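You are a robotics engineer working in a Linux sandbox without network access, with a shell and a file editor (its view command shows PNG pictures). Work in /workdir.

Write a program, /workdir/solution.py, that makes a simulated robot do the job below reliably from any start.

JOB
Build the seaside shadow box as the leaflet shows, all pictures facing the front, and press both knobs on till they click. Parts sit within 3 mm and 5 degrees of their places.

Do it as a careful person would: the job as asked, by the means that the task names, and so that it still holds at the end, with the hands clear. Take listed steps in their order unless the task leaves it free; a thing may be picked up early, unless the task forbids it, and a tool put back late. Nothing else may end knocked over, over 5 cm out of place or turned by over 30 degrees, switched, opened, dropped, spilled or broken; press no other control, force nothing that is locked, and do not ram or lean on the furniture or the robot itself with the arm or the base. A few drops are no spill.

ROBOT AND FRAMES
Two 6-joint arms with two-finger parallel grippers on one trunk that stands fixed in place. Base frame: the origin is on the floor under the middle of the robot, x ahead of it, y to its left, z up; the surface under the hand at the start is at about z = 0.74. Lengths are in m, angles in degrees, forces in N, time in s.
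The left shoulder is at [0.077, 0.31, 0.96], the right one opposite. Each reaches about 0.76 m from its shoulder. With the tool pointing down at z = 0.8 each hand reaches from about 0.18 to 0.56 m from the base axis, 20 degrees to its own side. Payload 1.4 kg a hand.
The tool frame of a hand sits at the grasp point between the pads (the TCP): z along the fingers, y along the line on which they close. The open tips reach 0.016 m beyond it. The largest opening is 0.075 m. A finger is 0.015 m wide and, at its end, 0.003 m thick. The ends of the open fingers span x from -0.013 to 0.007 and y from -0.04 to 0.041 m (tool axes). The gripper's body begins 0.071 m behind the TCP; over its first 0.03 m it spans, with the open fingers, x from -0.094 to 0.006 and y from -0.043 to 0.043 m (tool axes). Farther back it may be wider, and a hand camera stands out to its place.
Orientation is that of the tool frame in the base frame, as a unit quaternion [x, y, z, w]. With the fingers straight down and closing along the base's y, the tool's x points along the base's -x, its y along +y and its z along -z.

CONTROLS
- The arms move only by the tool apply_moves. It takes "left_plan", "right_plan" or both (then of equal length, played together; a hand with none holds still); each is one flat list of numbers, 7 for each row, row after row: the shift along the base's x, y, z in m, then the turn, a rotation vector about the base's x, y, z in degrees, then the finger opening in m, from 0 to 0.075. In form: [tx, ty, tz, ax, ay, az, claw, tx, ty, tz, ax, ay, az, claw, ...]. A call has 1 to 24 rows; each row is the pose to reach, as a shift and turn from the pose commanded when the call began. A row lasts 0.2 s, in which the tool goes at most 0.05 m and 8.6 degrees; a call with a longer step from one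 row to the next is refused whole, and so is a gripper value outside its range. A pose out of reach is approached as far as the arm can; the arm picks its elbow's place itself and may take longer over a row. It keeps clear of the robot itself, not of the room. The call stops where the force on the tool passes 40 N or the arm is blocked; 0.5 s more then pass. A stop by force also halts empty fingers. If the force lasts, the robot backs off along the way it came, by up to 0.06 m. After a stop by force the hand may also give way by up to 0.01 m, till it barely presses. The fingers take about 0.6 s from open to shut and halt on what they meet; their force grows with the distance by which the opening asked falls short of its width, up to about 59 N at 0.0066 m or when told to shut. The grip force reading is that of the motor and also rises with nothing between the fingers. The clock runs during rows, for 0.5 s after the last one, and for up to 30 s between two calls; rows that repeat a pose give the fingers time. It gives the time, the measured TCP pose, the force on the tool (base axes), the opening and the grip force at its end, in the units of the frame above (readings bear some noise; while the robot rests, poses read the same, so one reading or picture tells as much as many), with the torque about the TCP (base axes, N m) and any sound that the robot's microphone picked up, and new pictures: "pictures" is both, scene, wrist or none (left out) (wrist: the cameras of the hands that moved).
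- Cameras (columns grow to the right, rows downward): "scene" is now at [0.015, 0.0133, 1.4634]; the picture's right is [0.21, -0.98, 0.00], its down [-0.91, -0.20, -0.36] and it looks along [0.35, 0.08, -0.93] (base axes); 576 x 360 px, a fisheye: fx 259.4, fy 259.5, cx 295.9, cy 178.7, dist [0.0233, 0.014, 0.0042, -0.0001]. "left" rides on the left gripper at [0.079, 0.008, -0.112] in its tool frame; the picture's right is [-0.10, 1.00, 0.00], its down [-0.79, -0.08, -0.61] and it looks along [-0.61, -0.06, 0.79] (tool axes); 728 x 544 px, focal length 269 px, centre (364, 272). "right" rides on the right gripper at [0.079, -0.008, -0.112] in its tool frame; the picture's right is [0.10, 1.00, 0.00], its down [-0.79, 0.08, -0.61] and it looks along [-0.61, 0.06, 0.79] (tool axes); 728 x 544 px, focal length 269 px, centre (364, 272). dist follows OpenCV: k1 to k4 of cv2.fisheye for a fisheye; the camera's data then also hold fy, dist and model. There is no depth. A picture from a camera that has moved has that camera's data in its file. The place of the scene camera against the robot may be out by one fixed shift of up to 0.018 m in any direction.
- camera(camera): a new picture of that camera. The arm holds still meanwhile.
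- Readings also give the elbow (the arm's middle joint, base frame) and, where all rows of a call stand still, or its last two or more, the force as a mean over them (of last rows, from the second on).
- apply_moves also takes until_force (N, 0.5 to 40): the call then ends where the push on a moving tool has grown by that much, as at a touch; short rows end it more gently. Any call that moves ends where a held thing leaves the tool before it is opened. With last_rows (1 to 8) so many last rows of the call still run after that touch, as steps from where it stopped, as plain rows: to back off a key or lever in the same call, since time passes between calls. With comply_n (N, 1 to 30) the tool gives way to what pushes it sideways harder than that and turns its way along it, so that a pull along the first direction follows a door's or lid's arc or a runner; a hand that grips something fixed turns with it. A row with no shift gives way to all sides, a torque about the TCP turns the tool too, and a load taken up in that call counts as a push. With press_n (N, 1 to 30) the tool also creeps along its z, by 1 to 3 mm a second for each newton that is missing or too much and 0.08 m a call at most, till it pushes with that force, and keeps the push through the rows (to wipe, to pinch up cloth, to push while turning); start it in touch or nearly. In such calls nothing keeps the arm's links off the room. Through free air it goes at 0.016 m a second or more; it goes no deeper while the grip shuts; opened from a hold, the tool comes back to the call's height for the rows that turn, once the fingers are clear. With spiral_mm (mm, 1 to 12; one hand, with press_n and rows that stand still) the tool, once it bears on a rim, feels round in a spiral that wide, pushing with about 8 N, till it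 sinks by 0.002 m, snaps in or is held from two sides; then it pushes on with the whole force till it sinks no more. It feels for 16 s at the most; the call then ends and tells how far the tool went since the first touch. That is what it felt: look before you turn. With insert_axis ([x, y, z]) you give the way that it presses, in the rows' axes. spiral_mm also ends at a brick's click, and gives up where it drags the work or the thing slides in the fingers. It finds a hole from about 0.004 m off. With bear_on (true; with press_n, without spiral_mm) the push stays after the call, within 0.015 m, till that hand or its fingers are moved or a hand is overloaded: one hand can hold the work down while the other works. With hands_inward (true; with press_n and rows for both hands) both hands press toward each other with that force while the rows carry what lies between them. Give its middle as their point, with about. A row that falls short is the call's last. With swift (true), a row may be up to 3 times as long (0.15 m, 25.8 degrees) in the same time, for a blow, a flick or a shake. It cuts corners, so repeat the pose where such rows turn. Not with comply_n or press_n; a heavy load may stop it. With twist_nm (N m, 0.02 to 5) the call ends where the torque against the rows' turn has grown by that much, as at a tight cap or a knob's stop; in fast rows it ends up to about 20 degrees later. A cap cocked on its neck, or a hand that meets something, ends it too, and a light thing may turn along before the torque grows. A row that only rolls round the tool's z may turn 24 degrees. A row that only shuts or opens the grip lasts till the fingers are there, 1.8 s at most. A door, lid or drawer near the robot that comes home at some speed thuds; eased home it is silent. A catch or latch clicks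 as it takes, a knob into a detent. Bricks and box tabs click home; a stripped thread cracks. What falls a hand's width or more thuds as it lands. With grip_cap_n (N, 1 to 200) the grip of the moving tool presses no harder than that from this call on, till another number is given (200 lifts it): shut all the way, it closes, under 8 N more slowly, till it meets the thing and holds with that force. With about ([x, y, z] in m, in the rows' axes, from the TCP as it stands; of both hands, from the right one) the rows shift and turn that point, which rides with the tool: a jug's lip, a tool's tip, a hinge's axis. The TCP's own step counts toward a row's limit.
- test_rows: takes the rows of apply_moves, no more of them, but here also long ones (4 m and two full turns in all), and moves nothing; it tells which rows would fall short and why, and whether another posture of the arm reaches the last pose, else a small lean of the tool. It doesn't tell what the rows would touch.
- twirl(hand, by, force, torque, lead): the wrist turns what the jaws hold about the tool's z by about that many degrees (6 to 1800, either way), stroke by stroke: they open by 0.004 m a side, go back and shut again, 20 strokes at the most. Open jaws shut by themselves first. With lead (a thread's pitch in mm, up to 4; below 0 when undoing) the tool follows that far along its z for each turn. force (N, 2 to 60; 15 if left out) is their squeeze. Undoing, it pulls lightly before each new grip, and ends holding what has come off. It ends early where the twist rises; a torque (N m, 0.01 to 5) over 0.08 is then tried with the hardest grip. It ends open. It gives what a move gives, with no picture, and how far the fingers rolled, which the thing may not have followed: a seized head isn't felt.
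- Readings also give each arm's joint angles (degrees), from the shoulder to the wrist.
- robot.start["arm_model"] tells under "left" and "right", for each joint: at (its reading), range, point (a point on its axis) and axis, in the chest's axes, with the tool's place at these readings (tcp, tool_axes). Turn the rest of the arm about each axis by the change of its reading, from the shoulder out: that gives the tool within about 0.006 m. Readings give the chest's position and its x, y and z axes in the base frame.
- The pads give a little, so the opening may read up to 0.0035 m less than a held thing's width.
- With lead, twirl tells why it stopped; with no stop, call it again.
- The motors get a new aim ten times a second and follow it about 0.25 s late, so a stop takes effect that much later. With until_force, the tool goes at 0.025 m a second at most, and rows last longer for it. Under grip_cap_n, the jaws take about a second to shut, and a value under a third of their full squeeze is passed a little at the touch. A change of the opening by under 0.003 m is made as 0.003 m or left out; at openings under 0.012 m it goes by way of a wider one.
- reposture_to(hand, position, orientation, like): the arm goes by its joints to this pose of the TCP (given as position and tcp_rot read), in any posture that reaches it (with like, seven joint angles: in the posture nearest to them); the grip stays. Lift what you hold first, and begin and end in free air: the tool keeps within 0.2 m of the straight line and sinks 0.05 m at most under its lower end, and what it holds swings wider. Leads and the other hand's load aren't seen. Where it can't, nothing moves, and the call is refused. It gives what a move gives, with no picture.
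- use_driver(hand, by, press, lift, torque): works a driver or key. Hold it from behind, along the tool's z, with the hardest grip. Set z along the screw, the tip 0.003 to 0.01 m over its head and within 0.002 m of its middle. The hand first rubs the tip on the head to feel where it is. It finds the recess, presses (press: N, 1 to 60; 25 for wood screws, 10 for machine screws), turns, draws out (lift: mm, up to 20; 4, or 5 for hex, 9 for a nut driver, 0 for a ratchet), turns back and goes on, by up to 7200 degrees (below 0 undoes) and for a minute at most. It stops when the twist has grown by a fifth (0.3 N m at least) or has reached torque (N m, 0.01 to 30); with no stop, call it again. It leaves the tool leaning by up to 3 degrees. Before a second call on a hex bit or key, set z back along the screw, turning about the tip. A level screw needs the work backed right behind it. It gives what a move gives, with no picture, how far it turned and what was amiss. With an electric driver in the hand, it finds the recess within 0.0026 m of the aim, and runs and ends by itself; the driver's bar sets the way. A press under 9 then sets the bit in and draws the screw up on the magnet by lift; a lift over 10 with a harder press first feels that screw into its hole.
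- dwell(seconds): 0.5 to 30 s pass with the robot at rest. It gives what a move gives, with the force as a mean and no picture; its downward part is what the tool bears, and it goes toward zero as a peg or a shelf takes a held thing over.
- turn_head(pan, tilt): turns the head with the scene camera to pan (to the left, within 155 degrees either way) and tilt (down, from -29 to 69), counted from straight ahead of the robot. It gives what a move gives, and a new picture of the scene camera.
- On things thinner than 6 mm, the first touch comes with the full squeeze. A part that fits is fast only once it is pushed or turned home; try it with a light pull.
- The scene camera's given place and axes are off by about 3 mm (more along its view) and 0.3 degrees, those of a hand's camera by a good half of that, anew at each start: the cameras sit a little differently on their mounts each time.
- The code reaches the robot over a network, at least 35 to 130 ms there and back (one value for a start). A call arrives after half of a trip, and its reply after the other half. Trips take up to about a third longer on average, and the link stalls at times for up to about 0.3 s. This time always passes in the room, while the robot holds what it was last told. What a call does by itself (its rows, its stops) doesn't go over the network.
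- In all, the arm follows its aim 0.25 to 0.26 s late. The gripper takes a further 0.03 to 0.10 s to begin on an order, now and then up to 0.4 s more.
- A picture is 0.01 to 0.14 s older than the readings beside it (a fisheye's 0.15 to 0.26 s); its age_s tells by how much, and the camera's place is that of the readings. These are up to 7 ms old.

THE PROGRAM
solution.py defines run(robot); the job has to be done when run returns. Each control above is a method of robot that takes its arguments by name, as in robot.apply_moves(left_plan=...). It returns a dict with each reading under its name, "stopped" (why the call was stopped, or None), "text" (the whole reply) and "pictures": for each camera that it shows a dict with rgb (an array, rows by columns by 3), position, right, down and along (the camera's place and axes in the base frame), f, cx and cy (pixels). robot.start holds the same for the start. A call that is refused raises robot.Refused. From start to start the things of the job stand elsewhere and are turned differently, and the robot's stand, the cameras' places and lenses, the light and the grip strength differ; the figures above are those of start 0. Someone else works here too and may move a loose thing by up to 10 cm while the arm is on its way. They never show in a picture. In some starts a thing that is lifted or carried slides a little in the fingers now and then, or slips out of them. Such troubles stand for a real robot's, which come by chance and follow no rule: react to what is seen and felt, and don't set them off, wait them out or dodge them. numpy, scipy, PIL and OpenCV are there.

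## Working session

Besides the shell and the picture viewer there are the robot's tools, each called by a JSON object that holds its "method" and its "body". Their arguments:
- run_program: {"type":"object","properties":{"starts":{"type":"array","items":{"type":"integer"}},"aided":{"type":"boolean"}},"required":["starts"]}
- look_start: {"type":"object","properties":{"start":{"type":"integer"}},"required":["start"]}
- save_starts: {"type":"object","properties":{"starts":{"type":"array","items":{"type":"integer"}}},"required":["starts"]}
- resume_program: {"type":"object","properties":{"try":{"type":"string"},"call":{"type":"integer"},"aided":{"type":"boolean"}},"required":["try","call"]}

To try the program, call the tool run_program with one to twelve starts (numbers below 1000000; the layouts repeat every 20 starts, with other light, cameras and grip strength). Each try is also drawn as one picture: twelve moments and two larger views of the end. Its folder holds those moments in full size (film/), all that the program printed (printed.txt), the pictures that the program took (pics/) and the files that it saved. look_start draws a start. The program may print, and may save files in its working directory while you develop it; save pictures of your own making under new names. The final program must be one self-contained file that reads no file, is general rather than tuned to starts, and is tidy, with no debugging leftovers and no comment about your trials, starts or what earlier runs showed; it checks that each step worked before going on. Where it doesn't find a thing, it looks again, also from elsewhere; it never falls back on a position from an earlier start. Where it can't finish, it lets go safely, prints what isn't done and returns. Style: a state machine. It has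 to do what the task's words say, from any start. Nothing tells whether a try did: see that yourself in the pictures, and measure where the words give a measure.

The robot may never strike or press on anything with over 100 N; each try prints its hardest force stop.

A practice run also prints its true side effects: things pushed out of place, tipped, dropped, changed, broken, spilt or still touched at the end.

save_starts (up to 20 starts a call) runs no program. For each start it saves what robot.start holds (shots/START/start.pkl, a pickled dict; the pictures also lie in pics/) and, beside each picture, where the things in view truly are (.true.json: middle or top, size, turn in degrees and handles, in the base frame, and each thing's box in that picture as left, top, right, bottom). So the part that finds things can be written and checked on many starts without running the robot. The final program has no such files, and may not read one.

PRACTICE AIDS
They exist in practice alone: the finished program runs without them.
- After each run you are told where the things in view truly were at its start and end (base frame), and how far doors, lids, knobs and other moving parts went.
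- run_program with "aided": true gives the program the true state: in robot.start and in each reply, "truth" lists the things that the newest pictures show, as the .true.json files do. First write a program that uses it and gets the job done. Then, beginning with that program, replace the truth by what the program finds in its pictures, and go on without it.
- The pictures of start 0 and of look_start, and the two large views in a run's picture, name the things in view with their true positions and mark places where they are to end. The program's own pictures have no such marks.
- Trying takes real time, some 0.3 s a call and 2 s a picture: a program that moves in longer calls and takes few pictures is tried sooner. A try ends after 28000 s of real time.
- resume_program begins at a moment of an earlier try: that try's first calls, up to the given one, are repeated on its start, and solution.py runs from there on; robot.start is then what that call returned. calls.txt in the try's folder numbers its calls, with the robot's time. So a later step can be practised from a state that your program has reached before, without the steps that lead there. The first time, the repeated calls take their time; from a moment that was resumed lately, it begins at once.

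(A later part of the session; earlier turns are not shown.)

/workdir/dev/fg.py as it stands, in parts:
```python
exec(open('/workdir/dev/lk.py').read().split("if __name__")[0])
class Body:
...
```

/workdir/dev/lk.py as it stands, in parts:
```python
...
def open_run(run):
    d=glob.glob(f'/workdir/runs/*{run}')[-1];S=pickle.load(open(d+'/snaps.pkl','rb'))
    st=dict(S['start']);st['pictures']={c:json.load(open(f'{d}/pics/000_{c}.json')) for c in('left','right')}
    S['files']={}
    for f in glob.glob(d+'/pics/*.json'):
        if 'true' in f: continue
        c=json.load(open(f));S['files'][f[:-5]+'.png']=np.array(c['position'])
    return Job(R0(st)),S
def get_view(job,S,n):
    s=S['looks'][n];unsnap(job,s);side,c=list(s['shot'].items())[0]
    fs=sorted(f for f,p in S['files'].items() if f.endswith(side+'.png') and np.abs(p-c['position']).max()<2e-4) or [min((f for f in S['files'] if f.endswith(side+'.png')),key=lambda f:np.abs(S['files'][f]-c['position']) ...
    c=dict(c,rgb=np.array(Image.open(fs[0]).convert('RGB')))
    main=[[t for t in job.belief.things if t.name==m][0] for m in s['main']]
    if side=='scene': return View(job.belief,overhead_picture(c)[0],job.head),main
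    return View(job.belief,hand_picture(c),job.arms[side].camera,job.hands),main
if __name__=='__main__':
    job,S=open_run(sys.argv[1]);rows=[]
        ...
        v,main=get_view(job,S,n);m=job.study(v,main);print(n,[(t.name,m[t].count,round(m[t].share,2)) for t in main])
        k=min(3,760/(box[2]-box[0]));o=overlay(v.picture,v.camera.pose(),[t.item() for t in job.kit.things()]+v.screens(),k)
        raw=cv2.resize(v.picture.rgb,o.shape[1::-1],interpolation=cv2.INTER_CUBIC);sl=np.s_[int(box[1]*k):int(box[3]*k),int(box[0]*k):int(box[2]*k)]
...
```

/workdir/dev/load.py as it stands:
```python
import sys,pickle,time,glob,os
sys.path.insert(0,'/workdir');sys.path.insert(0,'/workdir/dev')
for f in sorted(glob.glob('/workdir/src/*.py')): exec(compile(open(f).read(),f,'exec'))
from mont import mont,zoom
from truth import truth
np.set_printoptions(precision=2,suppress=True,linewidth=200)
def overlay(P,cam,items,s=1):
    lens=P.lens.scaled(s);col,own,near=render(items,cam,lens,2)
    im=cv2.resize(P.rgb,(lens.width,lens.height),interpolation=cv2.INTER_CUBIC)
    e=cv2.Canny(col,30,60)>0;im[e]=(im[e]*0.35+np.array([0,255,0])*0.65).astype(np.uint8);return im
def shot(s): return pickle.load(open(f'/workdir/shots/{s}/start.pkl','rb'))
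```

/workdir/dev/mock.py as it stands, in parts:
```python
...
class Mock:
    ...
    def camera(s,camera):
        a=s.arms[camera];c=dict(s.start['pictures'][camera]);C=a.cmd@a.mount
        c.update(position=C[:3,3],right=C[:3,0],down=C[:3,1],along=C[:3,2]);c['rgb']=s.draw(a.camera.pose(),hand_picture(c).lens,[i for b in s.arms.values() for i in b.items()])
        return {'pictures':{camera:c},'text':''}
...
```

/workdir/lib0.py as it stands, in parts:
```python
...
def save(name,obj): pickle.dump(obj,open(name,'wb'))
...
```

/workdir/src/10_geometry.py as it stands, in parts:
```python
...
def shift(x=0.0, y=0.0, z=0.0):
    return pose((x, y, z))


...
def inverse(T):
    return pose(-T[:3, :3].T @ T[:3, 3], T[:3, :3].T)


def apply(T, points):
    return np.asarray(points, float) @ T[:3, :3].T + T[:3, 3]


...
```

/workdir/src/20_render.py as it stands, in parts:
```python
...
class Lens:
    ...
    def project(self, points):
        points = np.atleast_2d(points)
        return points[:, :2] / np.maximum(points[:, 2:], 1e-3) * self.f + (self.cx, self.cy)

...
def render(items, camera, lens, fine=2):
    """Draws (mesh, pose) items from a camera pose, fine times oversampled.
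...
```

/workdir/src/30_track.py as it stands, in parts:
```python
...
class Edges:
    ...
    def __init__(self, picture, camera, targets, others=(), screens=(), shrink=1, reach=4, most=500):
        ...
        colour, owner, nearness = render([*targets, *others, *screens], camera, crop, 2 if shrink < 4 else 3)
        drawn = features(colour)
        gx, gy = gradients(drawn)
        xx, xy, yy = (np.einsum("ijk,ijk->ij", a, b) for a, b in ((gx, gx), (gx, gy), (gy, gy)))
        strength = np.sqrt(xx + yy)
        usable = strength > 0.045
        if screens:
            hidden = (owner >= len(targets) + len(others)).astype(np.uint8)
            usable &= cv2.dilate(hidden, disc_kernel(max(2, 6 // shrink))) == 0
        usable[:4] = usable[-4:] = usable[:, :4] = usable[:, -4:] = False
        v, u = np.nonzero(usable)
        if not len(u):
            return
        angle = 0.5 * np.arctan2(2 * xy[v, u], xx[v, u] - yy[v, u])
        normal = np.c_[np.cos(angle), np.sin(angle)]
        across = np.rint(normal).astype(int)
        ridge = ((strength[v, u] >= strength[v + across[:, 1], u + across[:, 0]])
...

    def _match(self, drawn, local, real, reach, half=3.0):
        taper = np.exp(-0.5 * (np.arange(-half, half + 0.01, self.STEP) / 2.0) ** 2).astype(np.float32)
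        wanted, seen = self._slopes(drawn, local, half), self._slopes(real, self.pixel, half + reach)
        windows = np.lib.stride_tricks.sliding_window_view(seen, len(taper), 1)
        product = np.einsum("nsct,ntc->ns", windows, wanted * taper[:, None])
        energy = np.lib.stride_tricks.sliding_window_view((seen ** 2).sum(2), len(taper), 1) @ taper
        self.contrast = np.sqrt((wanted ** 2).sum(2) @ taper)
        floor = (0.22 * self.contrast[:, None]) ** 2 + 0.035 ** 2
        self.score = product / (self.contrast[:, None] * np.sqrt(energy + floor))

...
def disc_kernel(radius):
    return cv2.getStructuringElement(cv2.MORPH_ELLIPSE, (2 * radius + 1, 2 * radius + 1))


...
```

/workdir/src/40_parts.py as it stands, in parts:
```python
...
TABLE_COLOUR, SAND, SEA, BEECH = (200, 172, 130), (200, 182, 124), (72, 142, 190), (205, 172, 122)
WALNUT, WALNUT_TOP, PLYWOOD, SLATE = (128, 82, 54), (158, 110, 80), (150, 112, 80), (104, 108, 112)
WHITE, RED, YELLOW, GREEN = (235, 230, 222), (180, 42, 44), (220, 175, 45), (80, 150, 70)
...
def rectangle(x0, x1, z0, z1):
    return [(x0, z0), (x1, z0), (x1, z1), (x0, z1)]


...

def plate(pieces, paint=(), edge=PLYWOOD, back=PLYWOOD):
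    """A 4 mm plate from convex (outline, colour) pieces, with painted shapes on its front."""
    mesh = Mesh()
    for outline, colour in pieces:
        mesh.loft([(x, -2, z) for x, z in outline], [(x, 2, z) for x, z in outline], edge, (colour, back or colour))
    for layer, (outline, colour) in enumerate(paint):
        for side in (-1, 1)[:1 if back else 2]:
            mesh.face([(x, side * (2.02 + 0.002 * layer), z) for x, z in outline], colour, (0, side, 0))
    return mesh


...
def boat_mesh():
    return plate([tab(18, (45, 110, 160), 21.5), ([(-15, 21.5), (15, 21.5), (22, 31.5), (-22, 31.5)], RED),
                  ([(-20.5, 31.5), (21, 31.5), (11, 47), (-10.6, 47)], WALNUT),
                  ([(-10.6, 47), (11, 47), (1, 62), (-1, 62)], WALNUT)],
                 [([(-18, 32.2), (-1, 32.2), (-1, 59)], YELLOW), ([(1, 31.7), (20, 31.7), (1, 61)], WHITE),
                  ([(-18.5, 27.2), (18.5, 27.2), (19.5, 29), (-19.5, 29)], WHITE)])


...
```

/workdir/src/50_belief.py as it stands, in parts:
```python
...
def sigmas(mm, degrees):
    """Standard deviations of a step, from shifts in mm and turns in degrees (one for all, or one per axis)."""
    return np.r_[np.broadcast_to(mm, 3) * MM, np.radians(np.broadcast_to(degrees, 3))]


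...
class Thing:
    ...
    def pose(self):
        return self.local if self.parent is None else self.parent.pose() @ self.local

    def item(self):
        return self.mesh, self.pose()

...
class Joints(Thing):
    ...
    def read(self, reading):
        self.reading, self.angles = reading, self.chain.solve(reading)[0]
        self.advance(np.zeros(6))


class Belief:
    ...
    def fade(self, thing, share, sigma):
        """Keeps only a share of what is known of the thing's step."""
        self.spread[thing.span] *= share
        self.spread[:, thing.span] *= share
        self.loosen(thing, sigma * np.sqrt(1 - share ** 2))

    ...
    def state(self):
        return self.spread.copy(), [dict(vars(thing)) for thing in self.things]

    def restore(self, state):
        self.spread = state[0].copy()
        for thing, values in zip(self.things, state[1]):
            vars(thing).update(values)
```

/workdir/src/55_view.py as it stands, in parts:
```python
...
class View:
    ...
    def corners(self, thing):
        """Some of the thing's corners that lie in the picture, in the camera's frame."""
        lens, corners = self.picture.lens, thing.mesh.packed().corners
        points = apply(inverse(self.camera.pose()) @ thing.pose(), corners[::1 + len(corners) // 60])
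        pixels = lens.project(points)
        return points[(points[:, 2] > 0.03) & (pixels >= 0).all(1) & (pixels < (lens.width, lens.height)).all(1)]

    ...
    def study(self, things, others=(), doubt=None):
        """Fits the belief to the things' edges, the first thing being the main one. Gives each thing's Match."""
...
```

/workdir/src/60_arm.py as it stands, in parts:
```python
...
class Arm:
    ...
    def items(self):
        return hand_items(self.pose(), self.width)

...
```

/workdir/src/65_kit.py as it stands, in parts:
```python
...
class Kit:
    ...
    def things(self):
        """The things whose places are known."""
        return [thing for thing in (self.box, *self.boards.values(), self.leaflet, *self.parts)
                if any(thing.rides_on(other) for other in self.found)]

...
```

```bash
cd /workdir && tail -12 runs/012_start3/log.txt | cut -c1-220; echo; tail -16 runs/012_start1/log.txt | cut -c1-220; echo; tail -14 runs/012_start2/log.txt | cut -c1-220; echo; awk '/STATE carry pier/{f=1} f' runs/012_start0/log.txt | head -42 | cut -c1-200
```

```text
  23   59   jaws 3.4 (-0.1 0.5 0.1)(-0.2 -0.1 0.1) F(-0.5 -0.1 1.6) T(0.01 0.04 -0.06)
  24   61   glide (0.0 -1.7 1.0)(-0.3 -0.1 0.2) w3.4 F(-0.7 0.1 -1.7) T(-0.02 -0.05 -0.03)
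  25   62   look#8 cutout board 500:0.80 d2.3 (1.0 -0.2 -0.3)(-0.1 -0.0 -0.2) err(3 -4 -1) y-0.6 t0/0 | surf 261:0.28 d1.2 (0.1 -0.0 -0.1)(-0.0 -0.0 -0.0) err(4 -3 -1) y-0.6 t0/1 
  25   62 STATE carry surf in hand (0.2 0.0 -0.1)(0.0 0.1 -0.0)
  27   75   travel left (0.409 -0.137 0.902) (1.2 -2.1 1.0)(0.5 0.0 0.2) q (48 53 50 52 80 -14) off (1.9 -1.0 0.7 -3.0 2.4 0.6) w3.4
  28   76   look#9 box 500:0.86 d4.3 (-0.4 -3.2 6.1)(-0.7 -0.3 -0.2) err(1 -5 -1) y-0.9 t0/0 | surf 260:0.52 d1.1 (0.2 0.1 0.2)(0.4 0.1 0.3) err(1 -4 -0) y-0.6 t1/1 
  28   76 STATE insert surf 
  29   78   settle 1 (0.4 -2.9 3.2)(-0.5 -0.4 -0.3) -> (1.1 -1.2 3.6)(0.2 -0.7 0.3)
  30   83    TEXT ['stopped in row 13 (left hand): the held thing left the tool; the commanded pose is now the measured one']
  30   83 TROUBLE the left arm was stopped: stopped in row 13 (left hand): the held thing left the tool; the commanded pose is now the measured one
  30   83 STATE recover surf 
  30   83 END todo ['surf', 'beach huts', 'boat', 'wave', 'pier', 'lighthouse', 'big wheel', 'left side panel', 'right side panel', 'sky', 'pane', 'top frame', 'front knob', 'back knob']

  20   59   look#4 box 500:0.93 d3.4 (-4.4 3.8 0.2)(0.8 -0.2 0.0) err(-2 -2 -1) y0.2 t0/0 
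  21   60   settle 1 (3.7 2.5 -2.9)(-0.3 -0.8 0.2) -> (0.9 -0.1 0.5)(-0.2 -0.3 0.3)
  22   62   glide (0.5 0.4 -0.0)(0.2 0.2 0.1) w34.0 F(-0.1 -1.0 1.3) T(-0.02 0.02 -0.03)
  23   63   look#5 box 500:0.95 d1.6 (-0.9 0.6 0.3)(0.2 -0.2 -0.0) err(-2 -2 -1) y0.2 t0/0 
  26   65   settle 3 (0.5 1.3 -2.6)(0.1 0.0 0.1) -> (-0.3 -0.0 -0.9)(-0.4 0.1 0.1)
  27   68   jaws 15.8 (-0.1 0.3 0.1)(-0.1 -0.1 0.0) F(0.8 0.3 0.5) T(-0.01 -0.20 0.00)
  28   76   glide (1.4 8.3 -2.8)(2.2 0.0 0.2) w15.8 F(4.0 0.8 1.0) T(-0.11 0.07 -0.05)
  29   78   look#6 box 500:0.93 d11.7 (-1.0 0.2 3.8)(0.3 -1.9 -0.4) err(-5 1 -1) y-0.1 t2/2 
  30   84   glide (1.3 7.8 -3.0)(2.0 -0.1 0.9) w15.8 F(4.0 0.9 1.0) T(0.02 0.10 -0.13)
  31   86   look#7 box 500:0.88 d11.6 (-0.5 0.8 5.4)(0.3 -3.7 -0.1) err(-3 1 -2) y-0.4 t4/4 
  32   89   glide (2.9 9.3 -3.5)(1.8 -0.1 1.2) w15.8 F(4.5 0.9 1.9) T(-0.01 0.08 -0.12)
  33   90   look#8 box 500:0.38 d11.2 (0.4 1.1 -0.5)(0.1 0.1 0.0) err(2 0 -8) y-0.2 t0/5 
  33   91   seek box False (0.453 -0.065 0.740) -1 err(2 0 -8) y-0.2 t0/5
  33   91 TROUBLE the box is not in sight
  33   91 STATE recover surf 
  33   91 END todo ['surf', 'beach huts', 'boat', 'wave', 'pier', 'lighthouse', 'big wheel', 'left side panel', 'right side panel', 'sky', 'pane', 'top frame', 'front knob', 'back knob']

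 226  354   look#44 box 500:0.84 d2.5 (-2.0 -0.5 -0.6)(-0.2 0.2 0.1) err(-5 4 1) y-0.1 t0/0 | pier 107:0.69 d0.7 (-0.1 0.0 -0.1)(0.0 0.0 -0.0) err(-4 3 0) y0.2 t0/0 BAD:wave 220:0.37
 234  363   settle 8 (-2.0 -1.7 -0.7)(-0.0 -0.1 -0.2) -> (1.1 0.3 2.1)(0.4 -0.9 0.0)
 235  364    down (1.0 0.2 7.8)(-0.4 0.8 0.2) F(-2.8 3.4 0.4) T(-0.01 -0.02 -0.02)
 236  365    down (-0.5 -1.2 0.5)(-0.4 -0.0 0.0) F(3.0 -3.0 -0.7) T(-0.02 0.01 0.02)
 237  366    down (-0.5 -0.9 -0.7)(-0.3 0.0 0.0) F(-0.3 -0.1 2.3) T(-0.11 0.04 -0.01)
 238  367   look#45 box 500:0.86 d3.1 (0.3 0.2 -0.9)(0.1 -0.1 0.0) err(-5 4 1) y-0.0 t0/0 | pier 105:0.52 d0.9 (-0.1 -0.0 -0.1)(-0.1 0.1 0.0) err(-5 4 -0) y0.0 t1/1 BAD:wave 200:0.38
 238  367   lower True (-0.3 -0.1 -0.0)(-0.4 0.3 0.1)
 238  367 STATE release pier 
 239  369   jaws 12.2 (1.1 -1.0 3.2)(0.2 0.4 0.1) F(-2.9 3.0 0.5) T(-0.01 0.03 0.02)
 240  371   glide (-1.3 0.1 -2.5)(-0.1 0.5 0.1) w12.2 F(-2.1 2.0 -0.1) T(0.00 -0.01 0.01)
 241  372   look#46 box 500:0.79 d2.2 (0.8 -0.3 0.1)(-0.1 0.1 -0.1) err(-5 4 1) y-0.0 t0/0 | pier 187:0.34 d2.8 (0.9 -0.2 0.1)(-0.1 0.1 -0.1) err(-5 4 -0) y-0.0 t0/0 BAD:wave 204:0.30
 241  372 TROUBLE the pier does not sit in its place
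 241  372 STATE recover pier 
 241  372 END todo ['pier', 'lighthouse', 'big wheel', 'left side panel', 'right side panel', 'sky', 'pane', 'top frame', 'front knob', 'back knob']

 164  347 STATE carry pier in hand (-0.6 0.0 0.0)(0.0 0.0 0.0)
 167  364   travel left (0.319 -0.064 0.926) (1.9 0.9 -0.9)(-0.1 -0.5 -0.2) q (50 39 63 75 87 101) off (-0.5 0.7 -0.5 2.4 2.5 -5.8) w3.2
 168  365   look#40 box 500:0.94 d2.7 (-5.0 -0.1 1.2)(-0.2 0.9 -0.1) err(0 9 -0) y1.5 t0/0 | pier 188:0.29 d0.7 (0.1 0.0 0.0)(0.0 -0.0 0.0) err(0 10 3) y1.8 t0/1 
 168  365 STATE insert pier 
 168  365   settle 0 (0.1 0.4 -3.3)(-0.2 0.3 -0.3) -> (0.1 0.4 -3.3)(-0.2 0.3 -0.3)
 169  371   glide (0.4 1.5 -2.5)(0.1 -0.0 -0.0) w3.2 F(-0.4 0.2 1.6) T(0.04 -0.01 -0.01)
 170  372   settle 1 (0.5 1.5 -4.5)(0.1 -0.0 -0.0) -> (0.3 0.3 -2.4)(-0.3 -0.0 -0.2)
 171  373   look#41 box 500:0.95 d2.7 (-0.6 0.7 -0.6)(-0.0 0.2 0.1) err(0 10 -0) y1.5 t0/0 | pier 149:0.25 d0.7 (0.0 0.0 -0.0)(0.0 -0.0 0.0) err(0 10 2) y1.7 t0/1 BAD:panel board 500:0.12
 174  377   settle 3 (0.3 0.5 -3.8)(-0.3 0.2 -0.1) -> (-0.4 -0.3 0.1)(-0.7 0.4 0.7)
 175  378    down (1.0 -0.7 10.6)(0.8 -0.3 -0.3) F(-0.8 0.3 -0.4) T(0.05 -0.01 -0.04)
 176  379    down (1.1 -0.9 7.3)(0.9 -0.3 -0.3) F(-2.1 1.8 0.2) T(0.05 0.03 0.03)
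 177  380    down (0.9 -1.0 7.2)(0.9 -0.3 -0.3) F(-0.8 0.9 1.3) T(0.06 0.05 0.00)
 178  382    down (0.6 -0.5 3.8)(1.0 -0.2 -0.4) F(-0.8 2.0 2.3) T(0.05 0.01 0.02)
 179  383    down (0.4 -0.7 3.7)(1.0 -0.2 -0.3) F(-0.4 0.6 2.9) T(0.02 0.02 -0.02)
 180  385    down (0.7 -0.9 3.6)(0.9 -0.2 -0.3) F(-0.8 1.7 3.9) T(0.06 0.04 0.03)
 181  386    down (0.1 -0.7 3.6)(0.0 0.4 -0.1) F(1.5 -1.4 3.4) T(0.08 0.09 -0.01)
 182  387   look#42 box 500:0.91 d3.3 (-1.1 -0.0 -0.1)(-0.1 0.1 -0.0) err(-0 9 -0) y1.5 t0/0 | pier 191:0.39 d1.1 (0.0 0.0 0.0)(0.0 -0.0 0.0) err(0 9 3) y1.6 t0/1 BAD:panel board 500:0.18
 182  387   lower False (0.6 -0.1 3.6)(0.2 0.4 0.1)
 183  390   glide (-1.9 0.3 -0.1)(-0.1 -0.1 0.0) w3.2 F(2.2 -2.2 -2.3) T(-0.04 -0.02 -0.02)
 184  391   glide (-1.6 0.8 -0.5)(0.2 0.0 0.1) w3.2 F(2.8 -0.9 -1.3) T(-0.03 0.02 -0.04)
 185  392   settle 1 (-1.6 1.0 -2.5)(0.2 0.0 0.1) -> (-0.8 0.1 -1.8)(-0.0 -0.5 -0.2)
 186  393   look#43 box 500:0.95 d1.4 (0.3 0.6 -0.0)(0.0 0.0 -0.0) err(-0 9 -0) y1.5 t0/0 | pier 185:0.39 d1.1 (-0.0 -0.0 0.0)(-0.0 -0.0 0.0) err(0 9 3) y1.8 t0/0 BAD:panel board 500:0.15
 188  396   settle 2 (-0.2 0.0 -2.5)(0.1 -0.5 -0.3) -> (-0.0 0.1 -0.3)(0.2 -0.6 0.0)
 189  397    down (0.1 -0.5 10.4)(-0.3 0.5 -0.1) F(1.0 -1.8 1.7) T(0.02 0.06 0.00)
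 190  399    down (0.1 -0.4 10.1)(-0.3 0.5 -0.0) F(0.1 1.6 2.6) T(0.05 0.01 -0.05)
 191  400    down (0.2 -0.6 9.5)(-0.3 0.5 -0.0) F(0.5 0.4 3.2) T(0.02 0.03 0.00)
 192  401    down (0.4 -0.8 3.5)(-0.2 0.4 -0.0) F(0.5 -0.2 4.1) T(0.08 0.04 -0.03)
 193  403    down (0.1 -0.9 3.4)(-0.2 0.4 -0.0) F(1.4 0.4 3.0) T(0.06 0.00 -0.02)
 194  405    down (0.3 -0.8 3.0)(-0.2 0.4 -0.0) F(-2.4 3.2 3.3) T(0.01 0.01 0.00)
 195  407    down (0.1 -0.8 3.1)(-0.2 0.4 -0.0) F(-1.0 2.9 4.2) T(0.06 0.05 0.01)
 196  408   look#44 box 500:0.91 d3.2 (-1.2 -0.0 -0.5)(-0.0 -0.0 -0.1) err(-1 8 -0) y1.5 t0/0 | pier 188:0.41 d1.4 (-0.3 0.7 0.0)(1.2 0.2 0.3) err(-0 9 3) y1.9 t1/0 
 196  408   lower False (0.3 0.6 3.5)(1.1 0.7 0.4)
 197  410   glide (1.2 -1.5 1.0)(-0.5 0.3 -0.0) w3.2 F(4.2 -3.9 -1.2) T(0.05 0.02 -0.04)
 198  411   glide (-0.5 -1.0 -0.3)(-0.1 0.1 -0.2) w3.2 F(0.7 -1.6 0.0) T(0.01 -0.03 0.05)
 199  413   settle 1 (-0.6 -1.1 -2.3)(-0.1 0.1 -0.2) -> (0.6 0.6 -0.7)(0.3 0.1 -0.1)
 200  414   look#45 box 500:0.93 d1.5 (0.9 0.1 0.3)(0.0 0.1 0.1) err(-0 9 -0) y1.5 t0/0 | pier 188:0.38 d1.2 (-0.0 -0.0 0.0)(-0.0 -0.0 -0.0) err(0 9 3) y1.5 t0/2 
 207  424   settle 7 (2.0 -0.1 -1.4)(0.3 0.1 0.1) -> (-0.2 -0.1 -0.2)(-0.5 0.5 -0.2)
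 208  425    down (0.4 -1.1 10.6)(0.1 -0.4 -0.2) F(0.7 0.7 3.2) T(0.05 -0.01 0.04)
 209  426    down (-0.9 -0.8 10.5)(0.3 -0.0 -0.0) F(1.0 0.2 3.0) T(0.08 0.00 -0.01)
 210  427    down (0.5 -0.2 3.8)(0.5 -0.1 -0.0) F(-0.3 -1.3 3.4) T(0.06 0.03 -0.02)
 211  428    down (-0.1 0.0 3.7)(0.5 0.0 0.1) F(0.4 2.9 2.9) T(0.05 -0.01 0.03)
 212  430    down (0.3 -0.1 3.4)(0.5 0.0 0.1) F(-0.7 2.0 4.9) T(0.13 0.04 0.01)
```

```bash
cd /workdir && python3 dev/lk.py 012_start0 39,40,42 230,120,500,330; cat runs/012_start3/calls.txt | tail -5; ls runs/012_start3/film
```

```text
39 [('cutout board', 500, 0.94), ('pier', 167, 0.43)]
40 [('box', 500, 0.94), ('pier', 188, 0.29)]
42 [('box', 500, 0.91), ('pier', 191, 0.39)]
26 62.8 s apply_moves
27 65.5 s apply_moves
28 65.6 s camera
29 66.8 s apply_moves
30 70.1 s apply_moves
00_0s.png
01_8s.png
02_10s.png
03_16s.png
04_21s.png
05_28s.png
06_40s.png
07_47s.png
08_53s.png
09_63s.png
10_70s.png
11_70s.png
```

View /workdir/v/a.png

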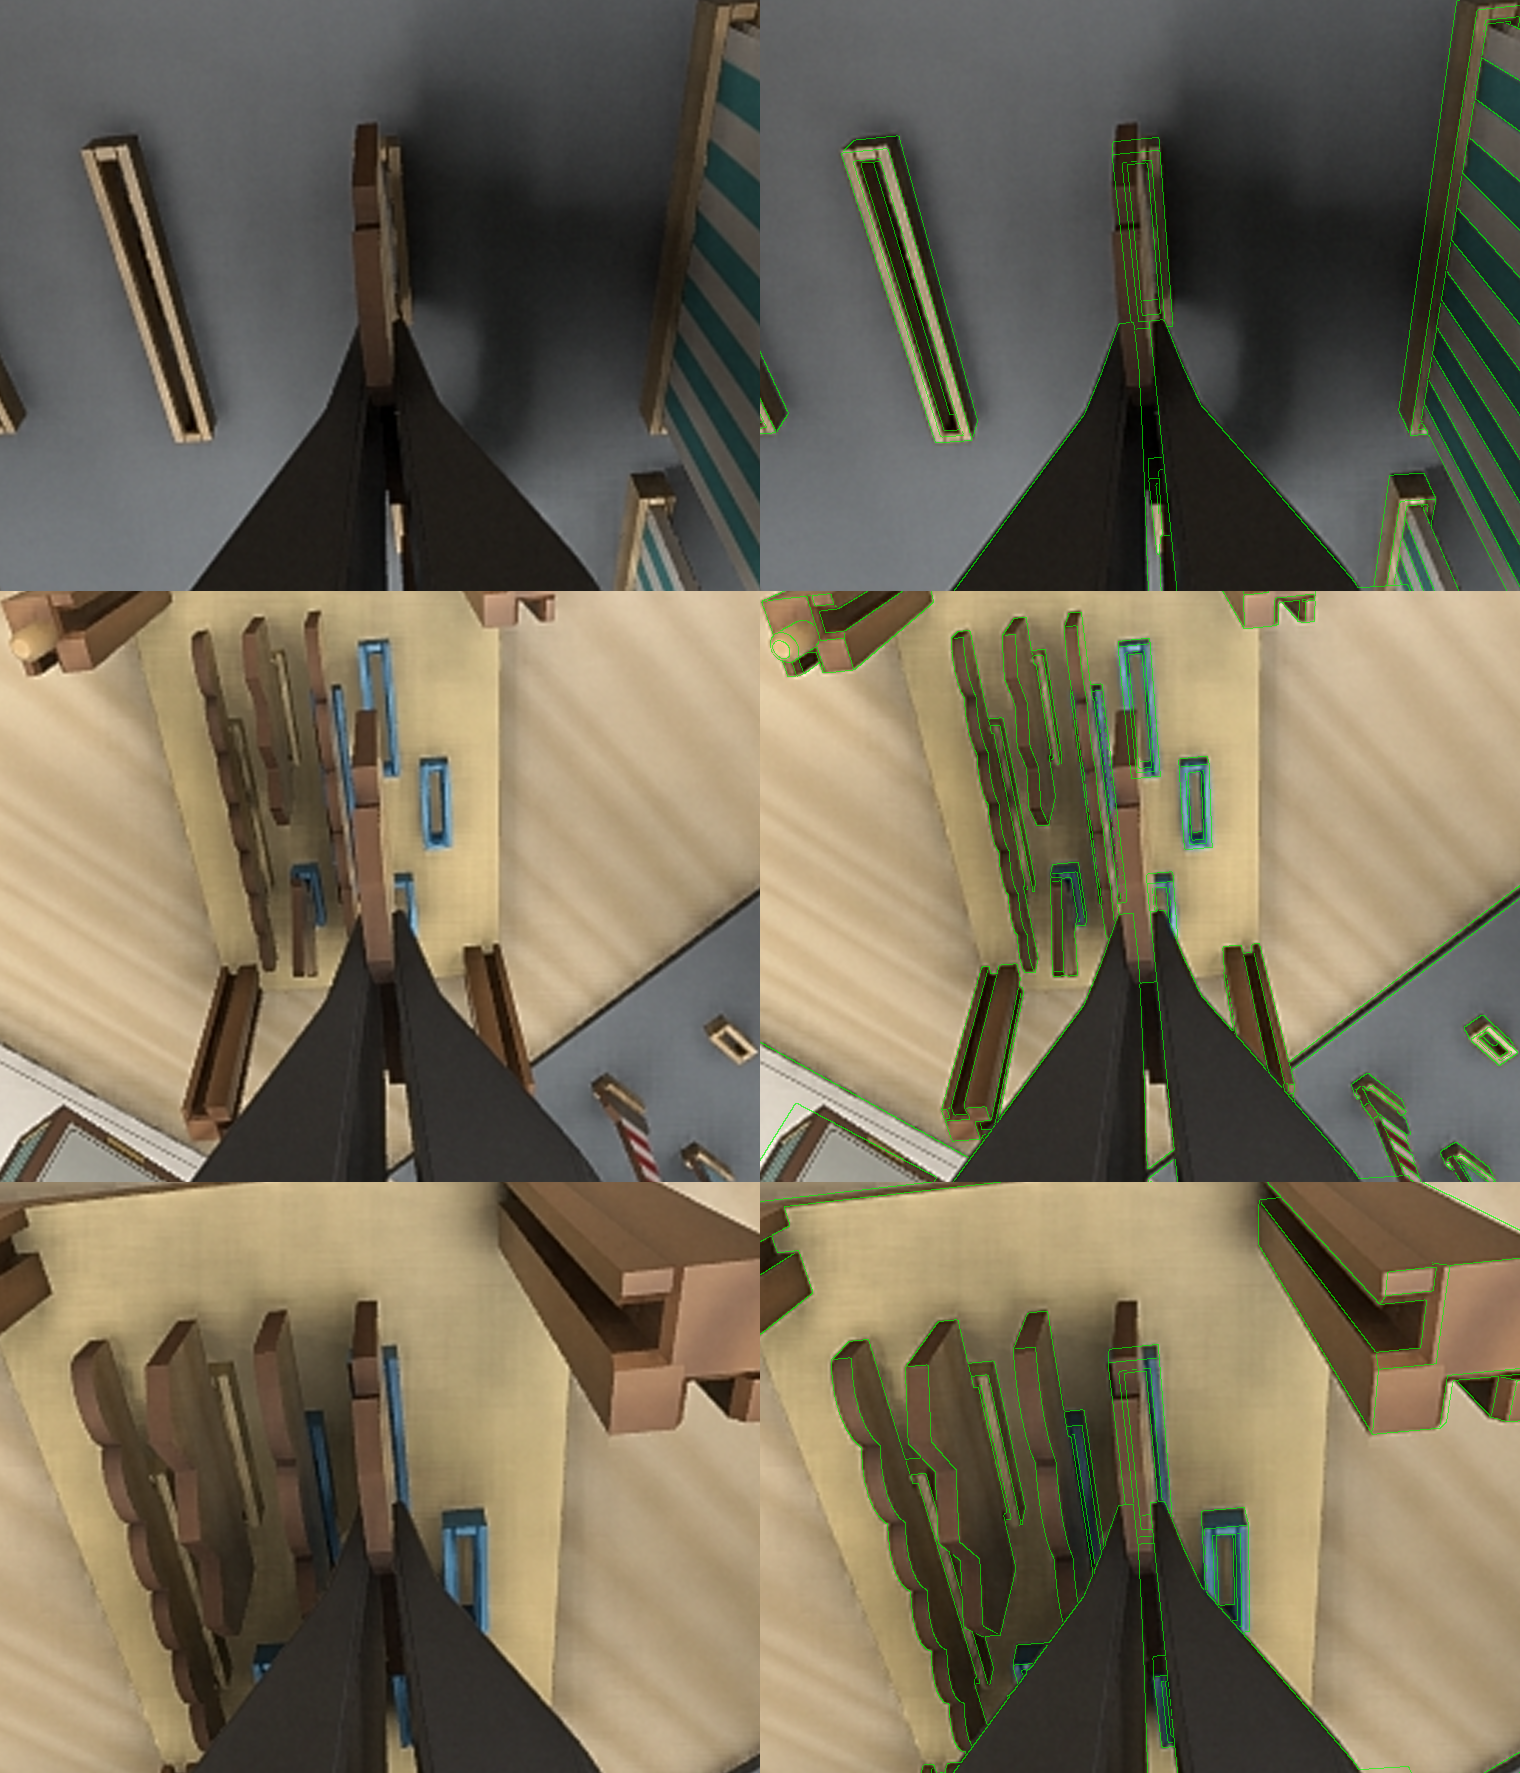

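```bash
cd /workdir && sed -i 's/\[t.item() for t in job.kit.things()\]+v.screens()/[t.item() for t in {*job.kit.things(),*main}]+v.screens()/' dev/lk.py && python3 dev/lk.py 012_start2 44,46 230,120,500,310
```

```text
44 [('box', 500, 0.84), ('pier', 107, 0.69)]
46 [('box', 500, 0.79), ('pier', 187, 0.34)]
```

View /workdir/v/a.png

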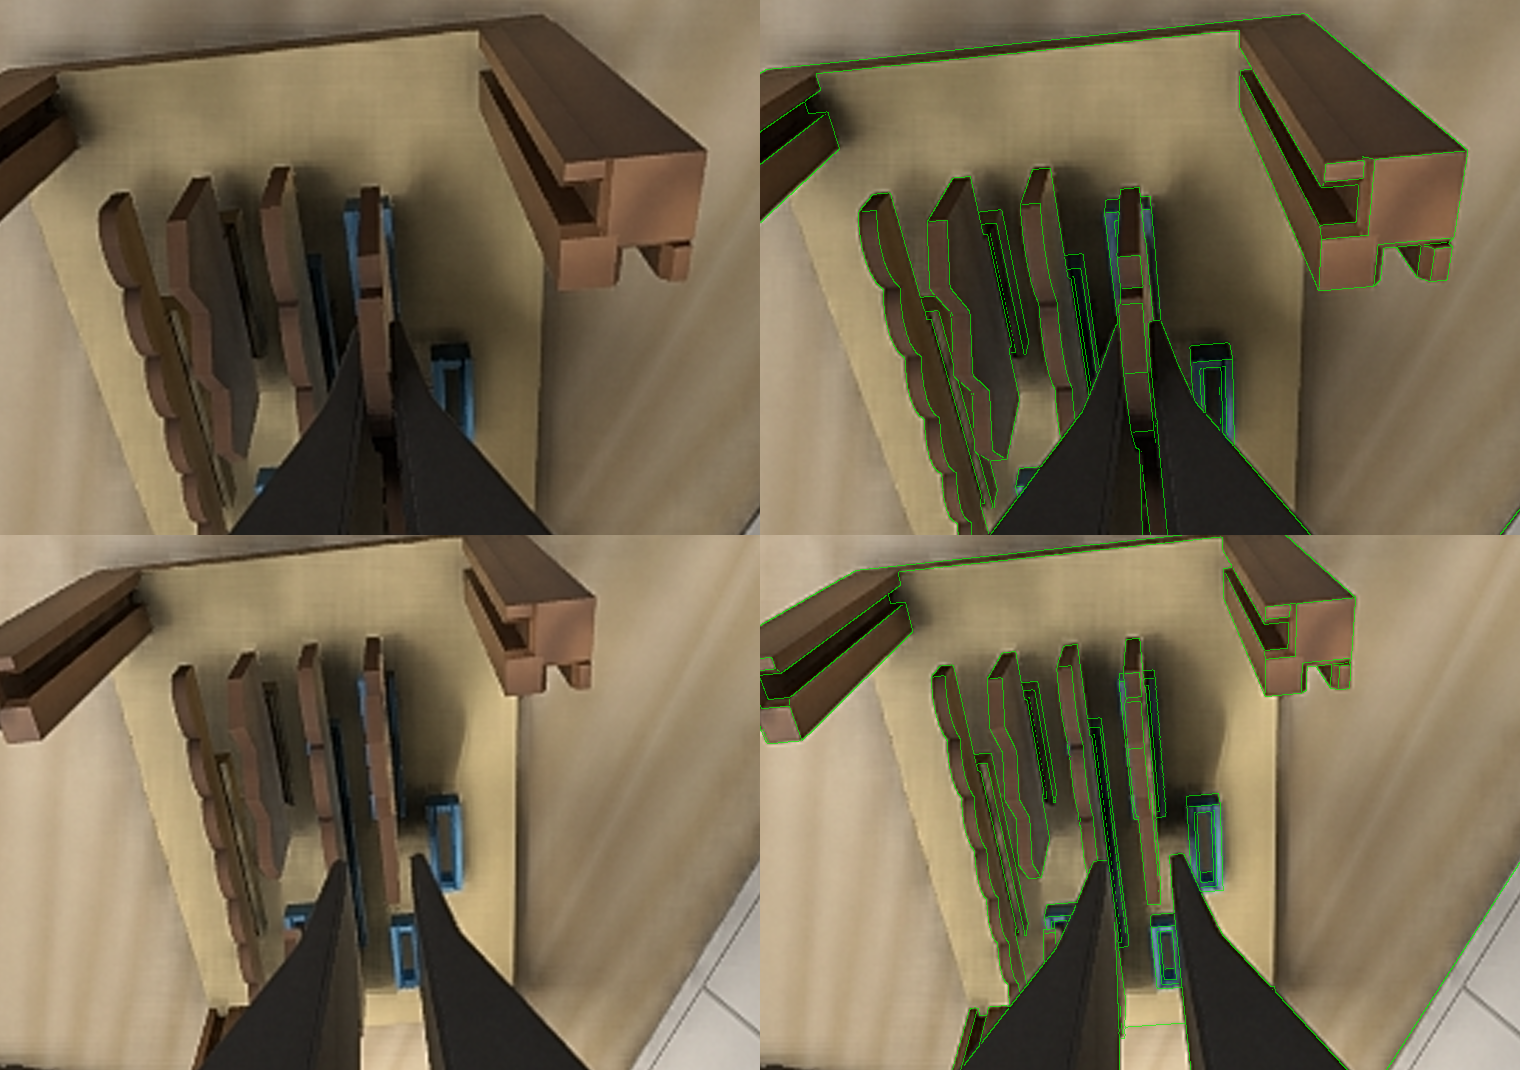

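```bash
cd /workdir && cat > dev/ortho.py <<'E'
"""orthophotos of plates' faces from logged looks: ortho.py RUNS(comma) NAMES(comma)"""
exec(open('/workdir/dev/lk.py').read().split("if __name__")[0])
names=sys.argv[2].split(',');K=7;acc={n:[] for n in names}
for run in sys.argv[1].split(','):
    job,S=open_run(run)
    for n in range(len(S['looks'])):
        v,main=get_view(job,S,n)
        if v.camera is job.head: continue
        P={p.name:p for p in job.kit.parts}
        def quality(p):
            c=apply(inverse(p.pose()),v.camera.pose()[:3,3])-(0,0,p.height/2);d=np.linalg.norm(c);return abs(c[1])/d/d*(len(v.corners(p))>5)
        if max(quality(P[k]) for k in names)<2.2: continue
        m=job.study(v,main);things=list({*job.kit.things(),*main});cam=v.camera.pose()
        _,own,near=render([t.item() for t in things]+v.screens(),cam,v.picture.lens,1)
        for k in names:
            p=P[k]
            if p not in m or m[p].share<0.6 or quality(p)<2.2: continue
            side=np.sign(apply(inverse(p.pose()),cam[:3,3])[1]);w=p.mesh.corners[:,0].max()*1000+5;h=p.height*1000+5
            X,Z=np.meshgrid(np.arange(-w,w,1/K),np.arange(h,0,-1/K));pts=np.c_[X.ravel(),np.full(X.size,2*side),Z.ravel()]/1000
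            c=apply(inverse(cam)@p.pose(),pts);px=v.picture.lens.project(c).astype(np.float32);mx,my=px[:,0].reshape(X.shape),px[:,1].reshape(X.shape)
            im=cv2.remap(v.picture.rgb,mx,my,cv2.INTER_CUBIC).astype(float);nn=cv2.remap(near,mx,my,cv2.INTER_NEAREST,borderValue=1e3)
            o=cv2.remap(own.astype(np.float32),mx,my,cv2.INTER_NEAREST,borderValue=-5)
            ok=((nn<1/c[:,2].reshape(X.shape)+0.1)|(o==things.index(p)))
            acc[k].append((quality(p)*ok.mean(),side,im,ok,w,h))
rows=[]
for k in names:
    p={p.name:p for p in job.kit.parts}[k];tiles=[]
    for side in(-1,1):
        L=sorted([a for a in acc[k] if a[1]==side],key=lambda a:-a[0])[:5]
        if not L: continue
        im=sum(a[2]*a[3][...,None] for a in L)/np.maximum(sum(a[3] for a in L),1)[...,None];im=np.clip(im*200/np.percentile(im,97),0,255).astype(np.uint8);w,h=L[0][4:]
        im=np.ascontiguousarray(im)
        for f,nrm in zip(p.mesh.faces,p.mesh.normals):
            if nrm[1]>0.99:
                for a,b in zip(f,np.roll(f,1,0)):
                    for t in np.linspace(0,1,int(np.linalg.norm(a-b)*1000)+2):
                        q=a+(b-a)*t;cv2.circle(im,(int(round((q[0]*1000+w)*K)),int(round((h-q[2]*1000)*K))),1,(0,255,0),-1)
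        tiles.append(im);print(k,side,len(L),round(L[0][0],1),'w',w,'h',h)
    if tiles: rows+=tiles
W=1560;out=[];cur=[]
def flush():
    H=max(t.shape[0] for t in cur);r=np.hstack([np.pad(t,((0,H-t.shape[0]),(0,4),(0,0))) for t in cur]);out.append(np.pad(r,((0,4),(0,max(0,W-r.shape[1])),(0,0)))[:,:W])
for t in rows:
    if cur and sum(c.shape[1]+4 for c in cur)+t.shape[1]>W: flush();cur=[]
    cur.append(t)
flush();Image.fromarray(np.vstack(out)).save('/workdir/v/a.png')
E
time python3 dev/ortho.py 012_start0,012_start2,012_start3 "pier,boat,lighthouse,big wheel,beach huts"
```

```text
pier -1 5 3.4 w 39.0 h 66.0
lighthouse -1 5 3.3 w 23.000000000000004 h 92.00000000000001
big wheel -1 5 3.3 w 34.0 h 92.00000000000001
real	0m7.558s
user	0m11.479s
sys	0m0.278s
```

View /workdir/v/a.png

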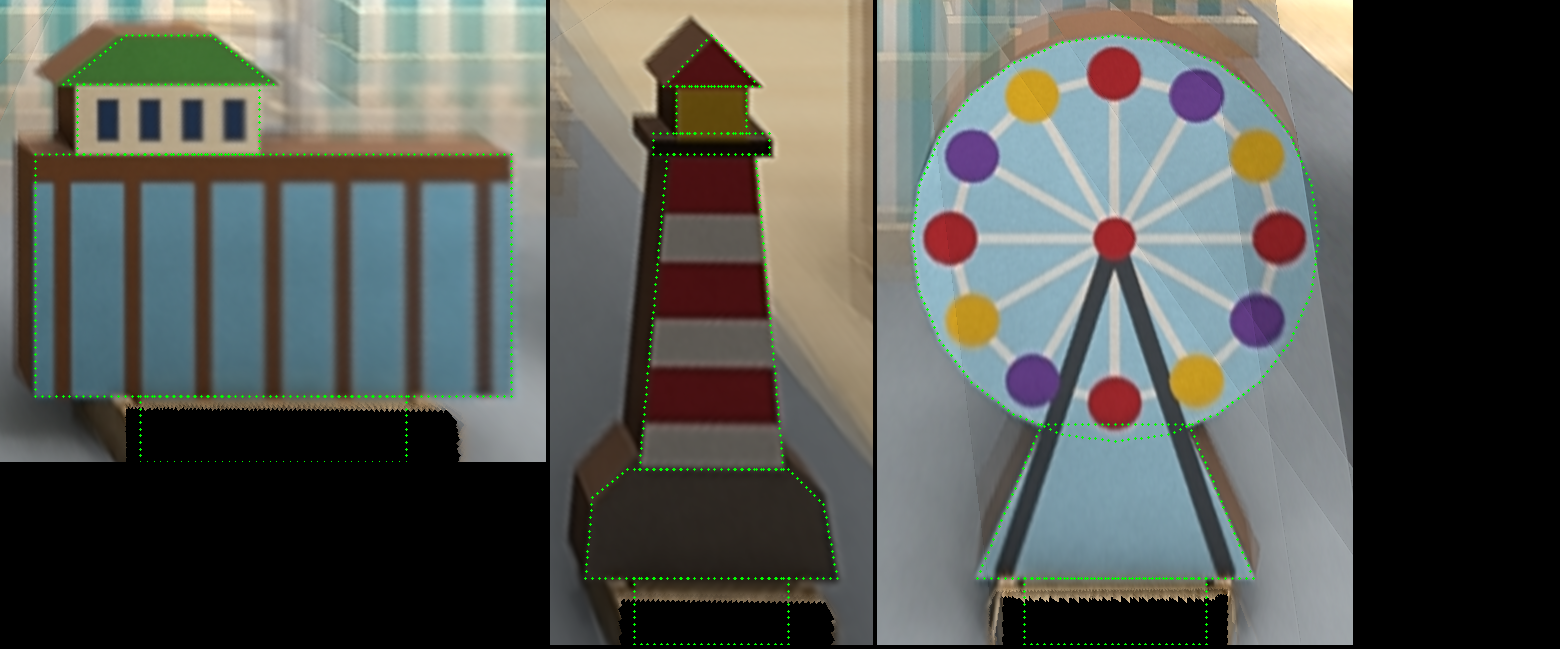

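```bash
cd /workdir && sed -i 's/<2.2/<1.2/g' dev/ortho.py && python3 dev/ortho.py 012_start0,012_start2,012_start3,012_start1 "boat,beach huts,surf,wave"
```

```text
boat -1 5 2.0 w 27.0 h 67.0
beach huts 1 5 1.7 w 35.0 h 50.0
surf 1 5 1.5 w 69.0 h 30.0
wave -1 5 1.7 w 71.0 h 41.00000000000001
```

View /workdir/v/a.png

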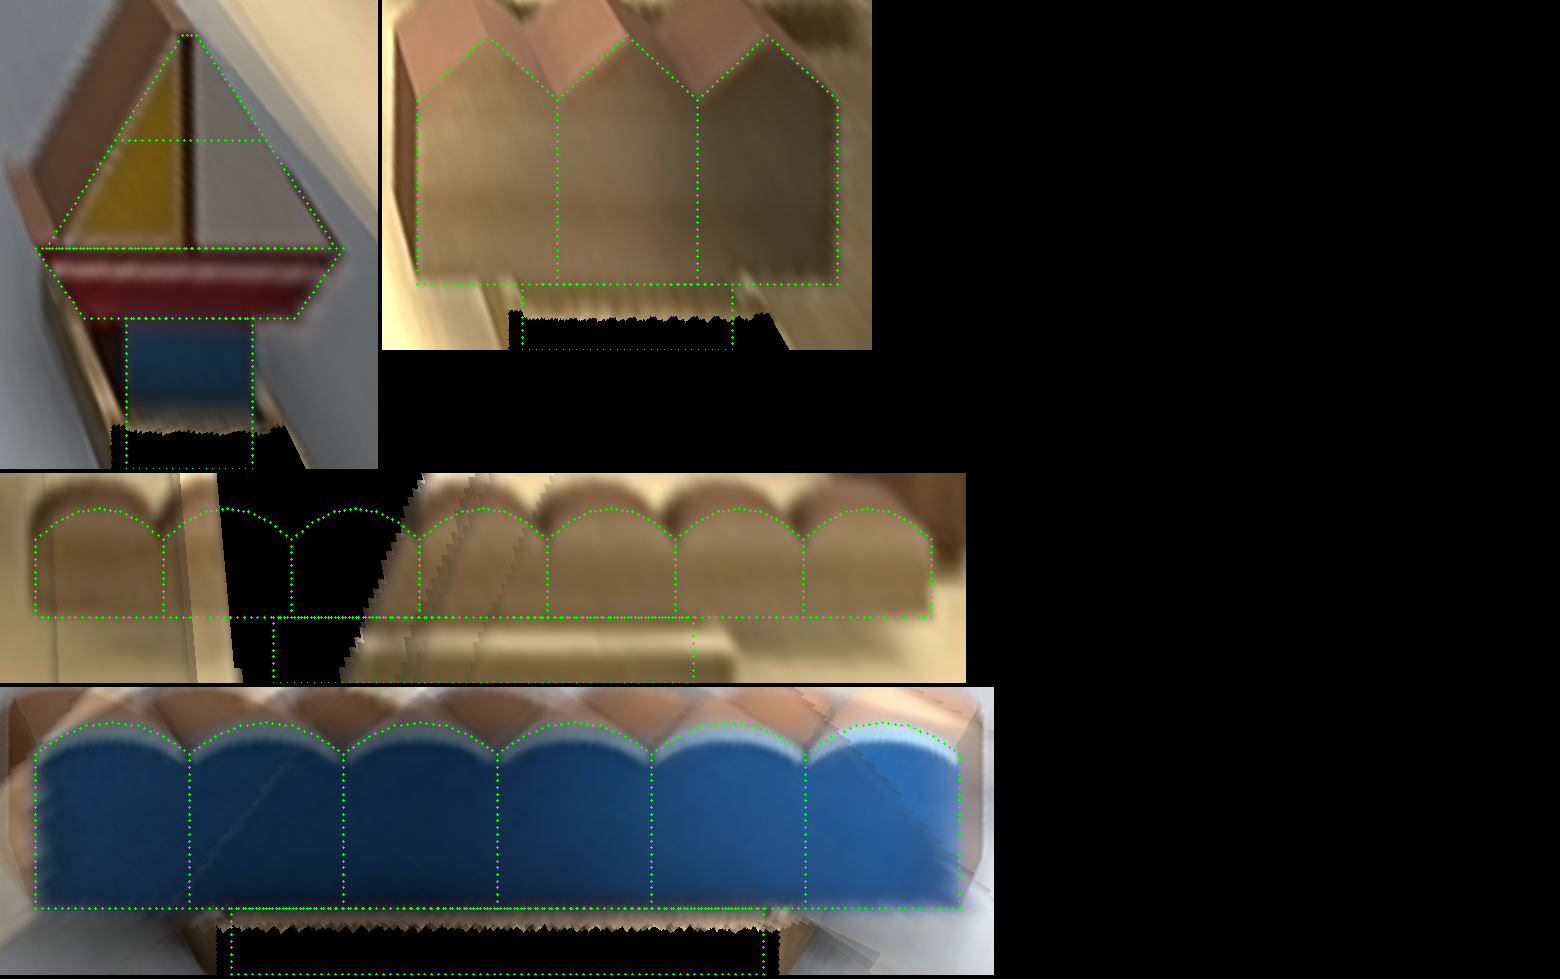

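```bash
cd /workdir && cat > dev/sh.py <<'E'
"""shares of things over logged looks, at true pose and displaced"""
exec(open('/workdir/dev/lk.py').read().split("if __name__")[0])
import collections
R=collections.defaultdict(list)
for run in sys.argv[1].split(','):
    job,S=open_run(run)
    for n in range(0,len(S['looks']),2):
        v,main=get_view(job,S,n)
        if v.camera is job.head: continue
        m=job.study(v,main);st=job.belief.state()
        for t in main:
            k='part' if t in job.kit.parts else 'big'
            if m[t].count<20: continue
            R[k].append(m[t].share)
            for name,d in(('up8',shift(z=.008)),('y6',shift(y=.006)),('far',shift(.03,.02,0))):
                job.belief.restore(st);t.local=t.local@d;job.belief.fade(t,0,sigmas(.5,.5));R[k+name].append(job.study(v,main)[t].share)
            job.belief.restore(st)
for k,v in R.items():print(k,len(v),np.percentile(v,[0,5,25,50,75,95,100]))
E
python3 dev/sh.py 012_start0,012_start2
python3 - <<'E'
s=open('/workdir/src/40_parts.py').read()
s=s.replace("(158, 110, 80), (150, 112, 80), (104","(158, 110, 80), (165, 118, 88), (104").replace("edge=PLYWOOD, back=PLYWOOD","edge=PLYWOOD, back=BEECH")
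s=s.replace('''([(-20.5, 31.5), (21, 31.5), (11, 47), (-10.6, 47)], WALNUT),
                  ([(-10.6, 47), (11, 47), (1, 62), (-1, 62)], WALNUT)],
                 [([(-18, 32.2), (-1, 32.2), (-1, 59)], YELLOW), ([(1, 31.7), (20, 31.7), (1, 61)], WHITE),''','''([(-20.5, 31.5), (21, 31.5), (11, 47), (-10.6, 47)], WHITE),
                  ([(-10.6, 47), (11, 47), (1, 62), (-1, 62)], WHITE)],
                 [([(-17, 33.5), (-2, 33.5), (-2, 58)], YELLOW), (rectangle(-1, 1, 31.5, 62), WALNUT),''')
open('/workdir/src/40_parts.py','w').write(s)
s=open('/workdir/src/30_track.py').read()
s=s.replace('''        product = np.einsum("nsct,ntc->ns", windows, wanted * taper[:, None])
''','''        products = np.einsum("nsct,ntc->cns", windows, wanted * taper[:, None])
        light, colour = products[0], products[1] + products[2]
        product = colour + np.maximum(light, np.minimum(-0.7 * light, 2 * colour))
''')
s=s.replace('''    def _match(self, drawn, local, real, reach, half=3.0):
''','''    def _match(self, drawn, local, real, reach, half=3.0):
        """Scores each shift. Where the colours agree the brightness may step the wrong way, as it does in shadows."""
''')
s=s.replace("usable &= cv2.dilate(hidden, disc_kernel(max(2, 6 // shrink))) == 0","usable &= cv2.dilate(hidden, disc_kernel(max(2, 4 // shrink))) == 0")
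open('/workdir/src/30_track.py','w').write(s)
E
python3 dev/sh.py 012_start0,012_start2
```

```text
big 51 [0.71 0.78 0.85 0.91 0.94 0.99 1.  ]
bigup8 51 [0.08 0.15 0.25 0.35 0.44 0.69 0.77]
bigy6 51 [0.12 0.22 0.51 0.81 0.88 0.98 0.99]
bigfar 51 [0.01 0.01 0.03 0.06 0.12 0.16 0.16]
part 45 [0.13 0.25 0.39 0.54 0.7  0.91 0.96]
partup8 45 [0.16 0.21 0.38 0.47 0.55 0.89 0.94]
party6 45 [0.   0.   0.05 0.14 0.24 0.34 0.43]
partfar 45 [0.   0.   0.   0.04 0.19 0.3  0.37]
big 51 [0.74 0.8  0.87 0.93 0.96 1.   1.  ]
bigup8 51 [0.08 0.14 0.2  0.34 0.41 0.68 0.8 ]
bigy6 51 [0.15 0.21 0.57 0.85 0.92 0.99 1.  ]
bigfar 51 [0.01 0.02 0.04 0.07 0.11 0.15 0.19]
part 45 [0.32 0.48 0.6  0.74 0.84 0.94 0.97]
partup8 45 [0.24 0.32 0.5  0.66 0.74 0.91 0.95]
party6 45 [0.   0.01 0.08 0.15 0.3  0.39 0.58]
partfar 45 [0.   0.   0.   0.05 0.19 0.29 0.44]
```

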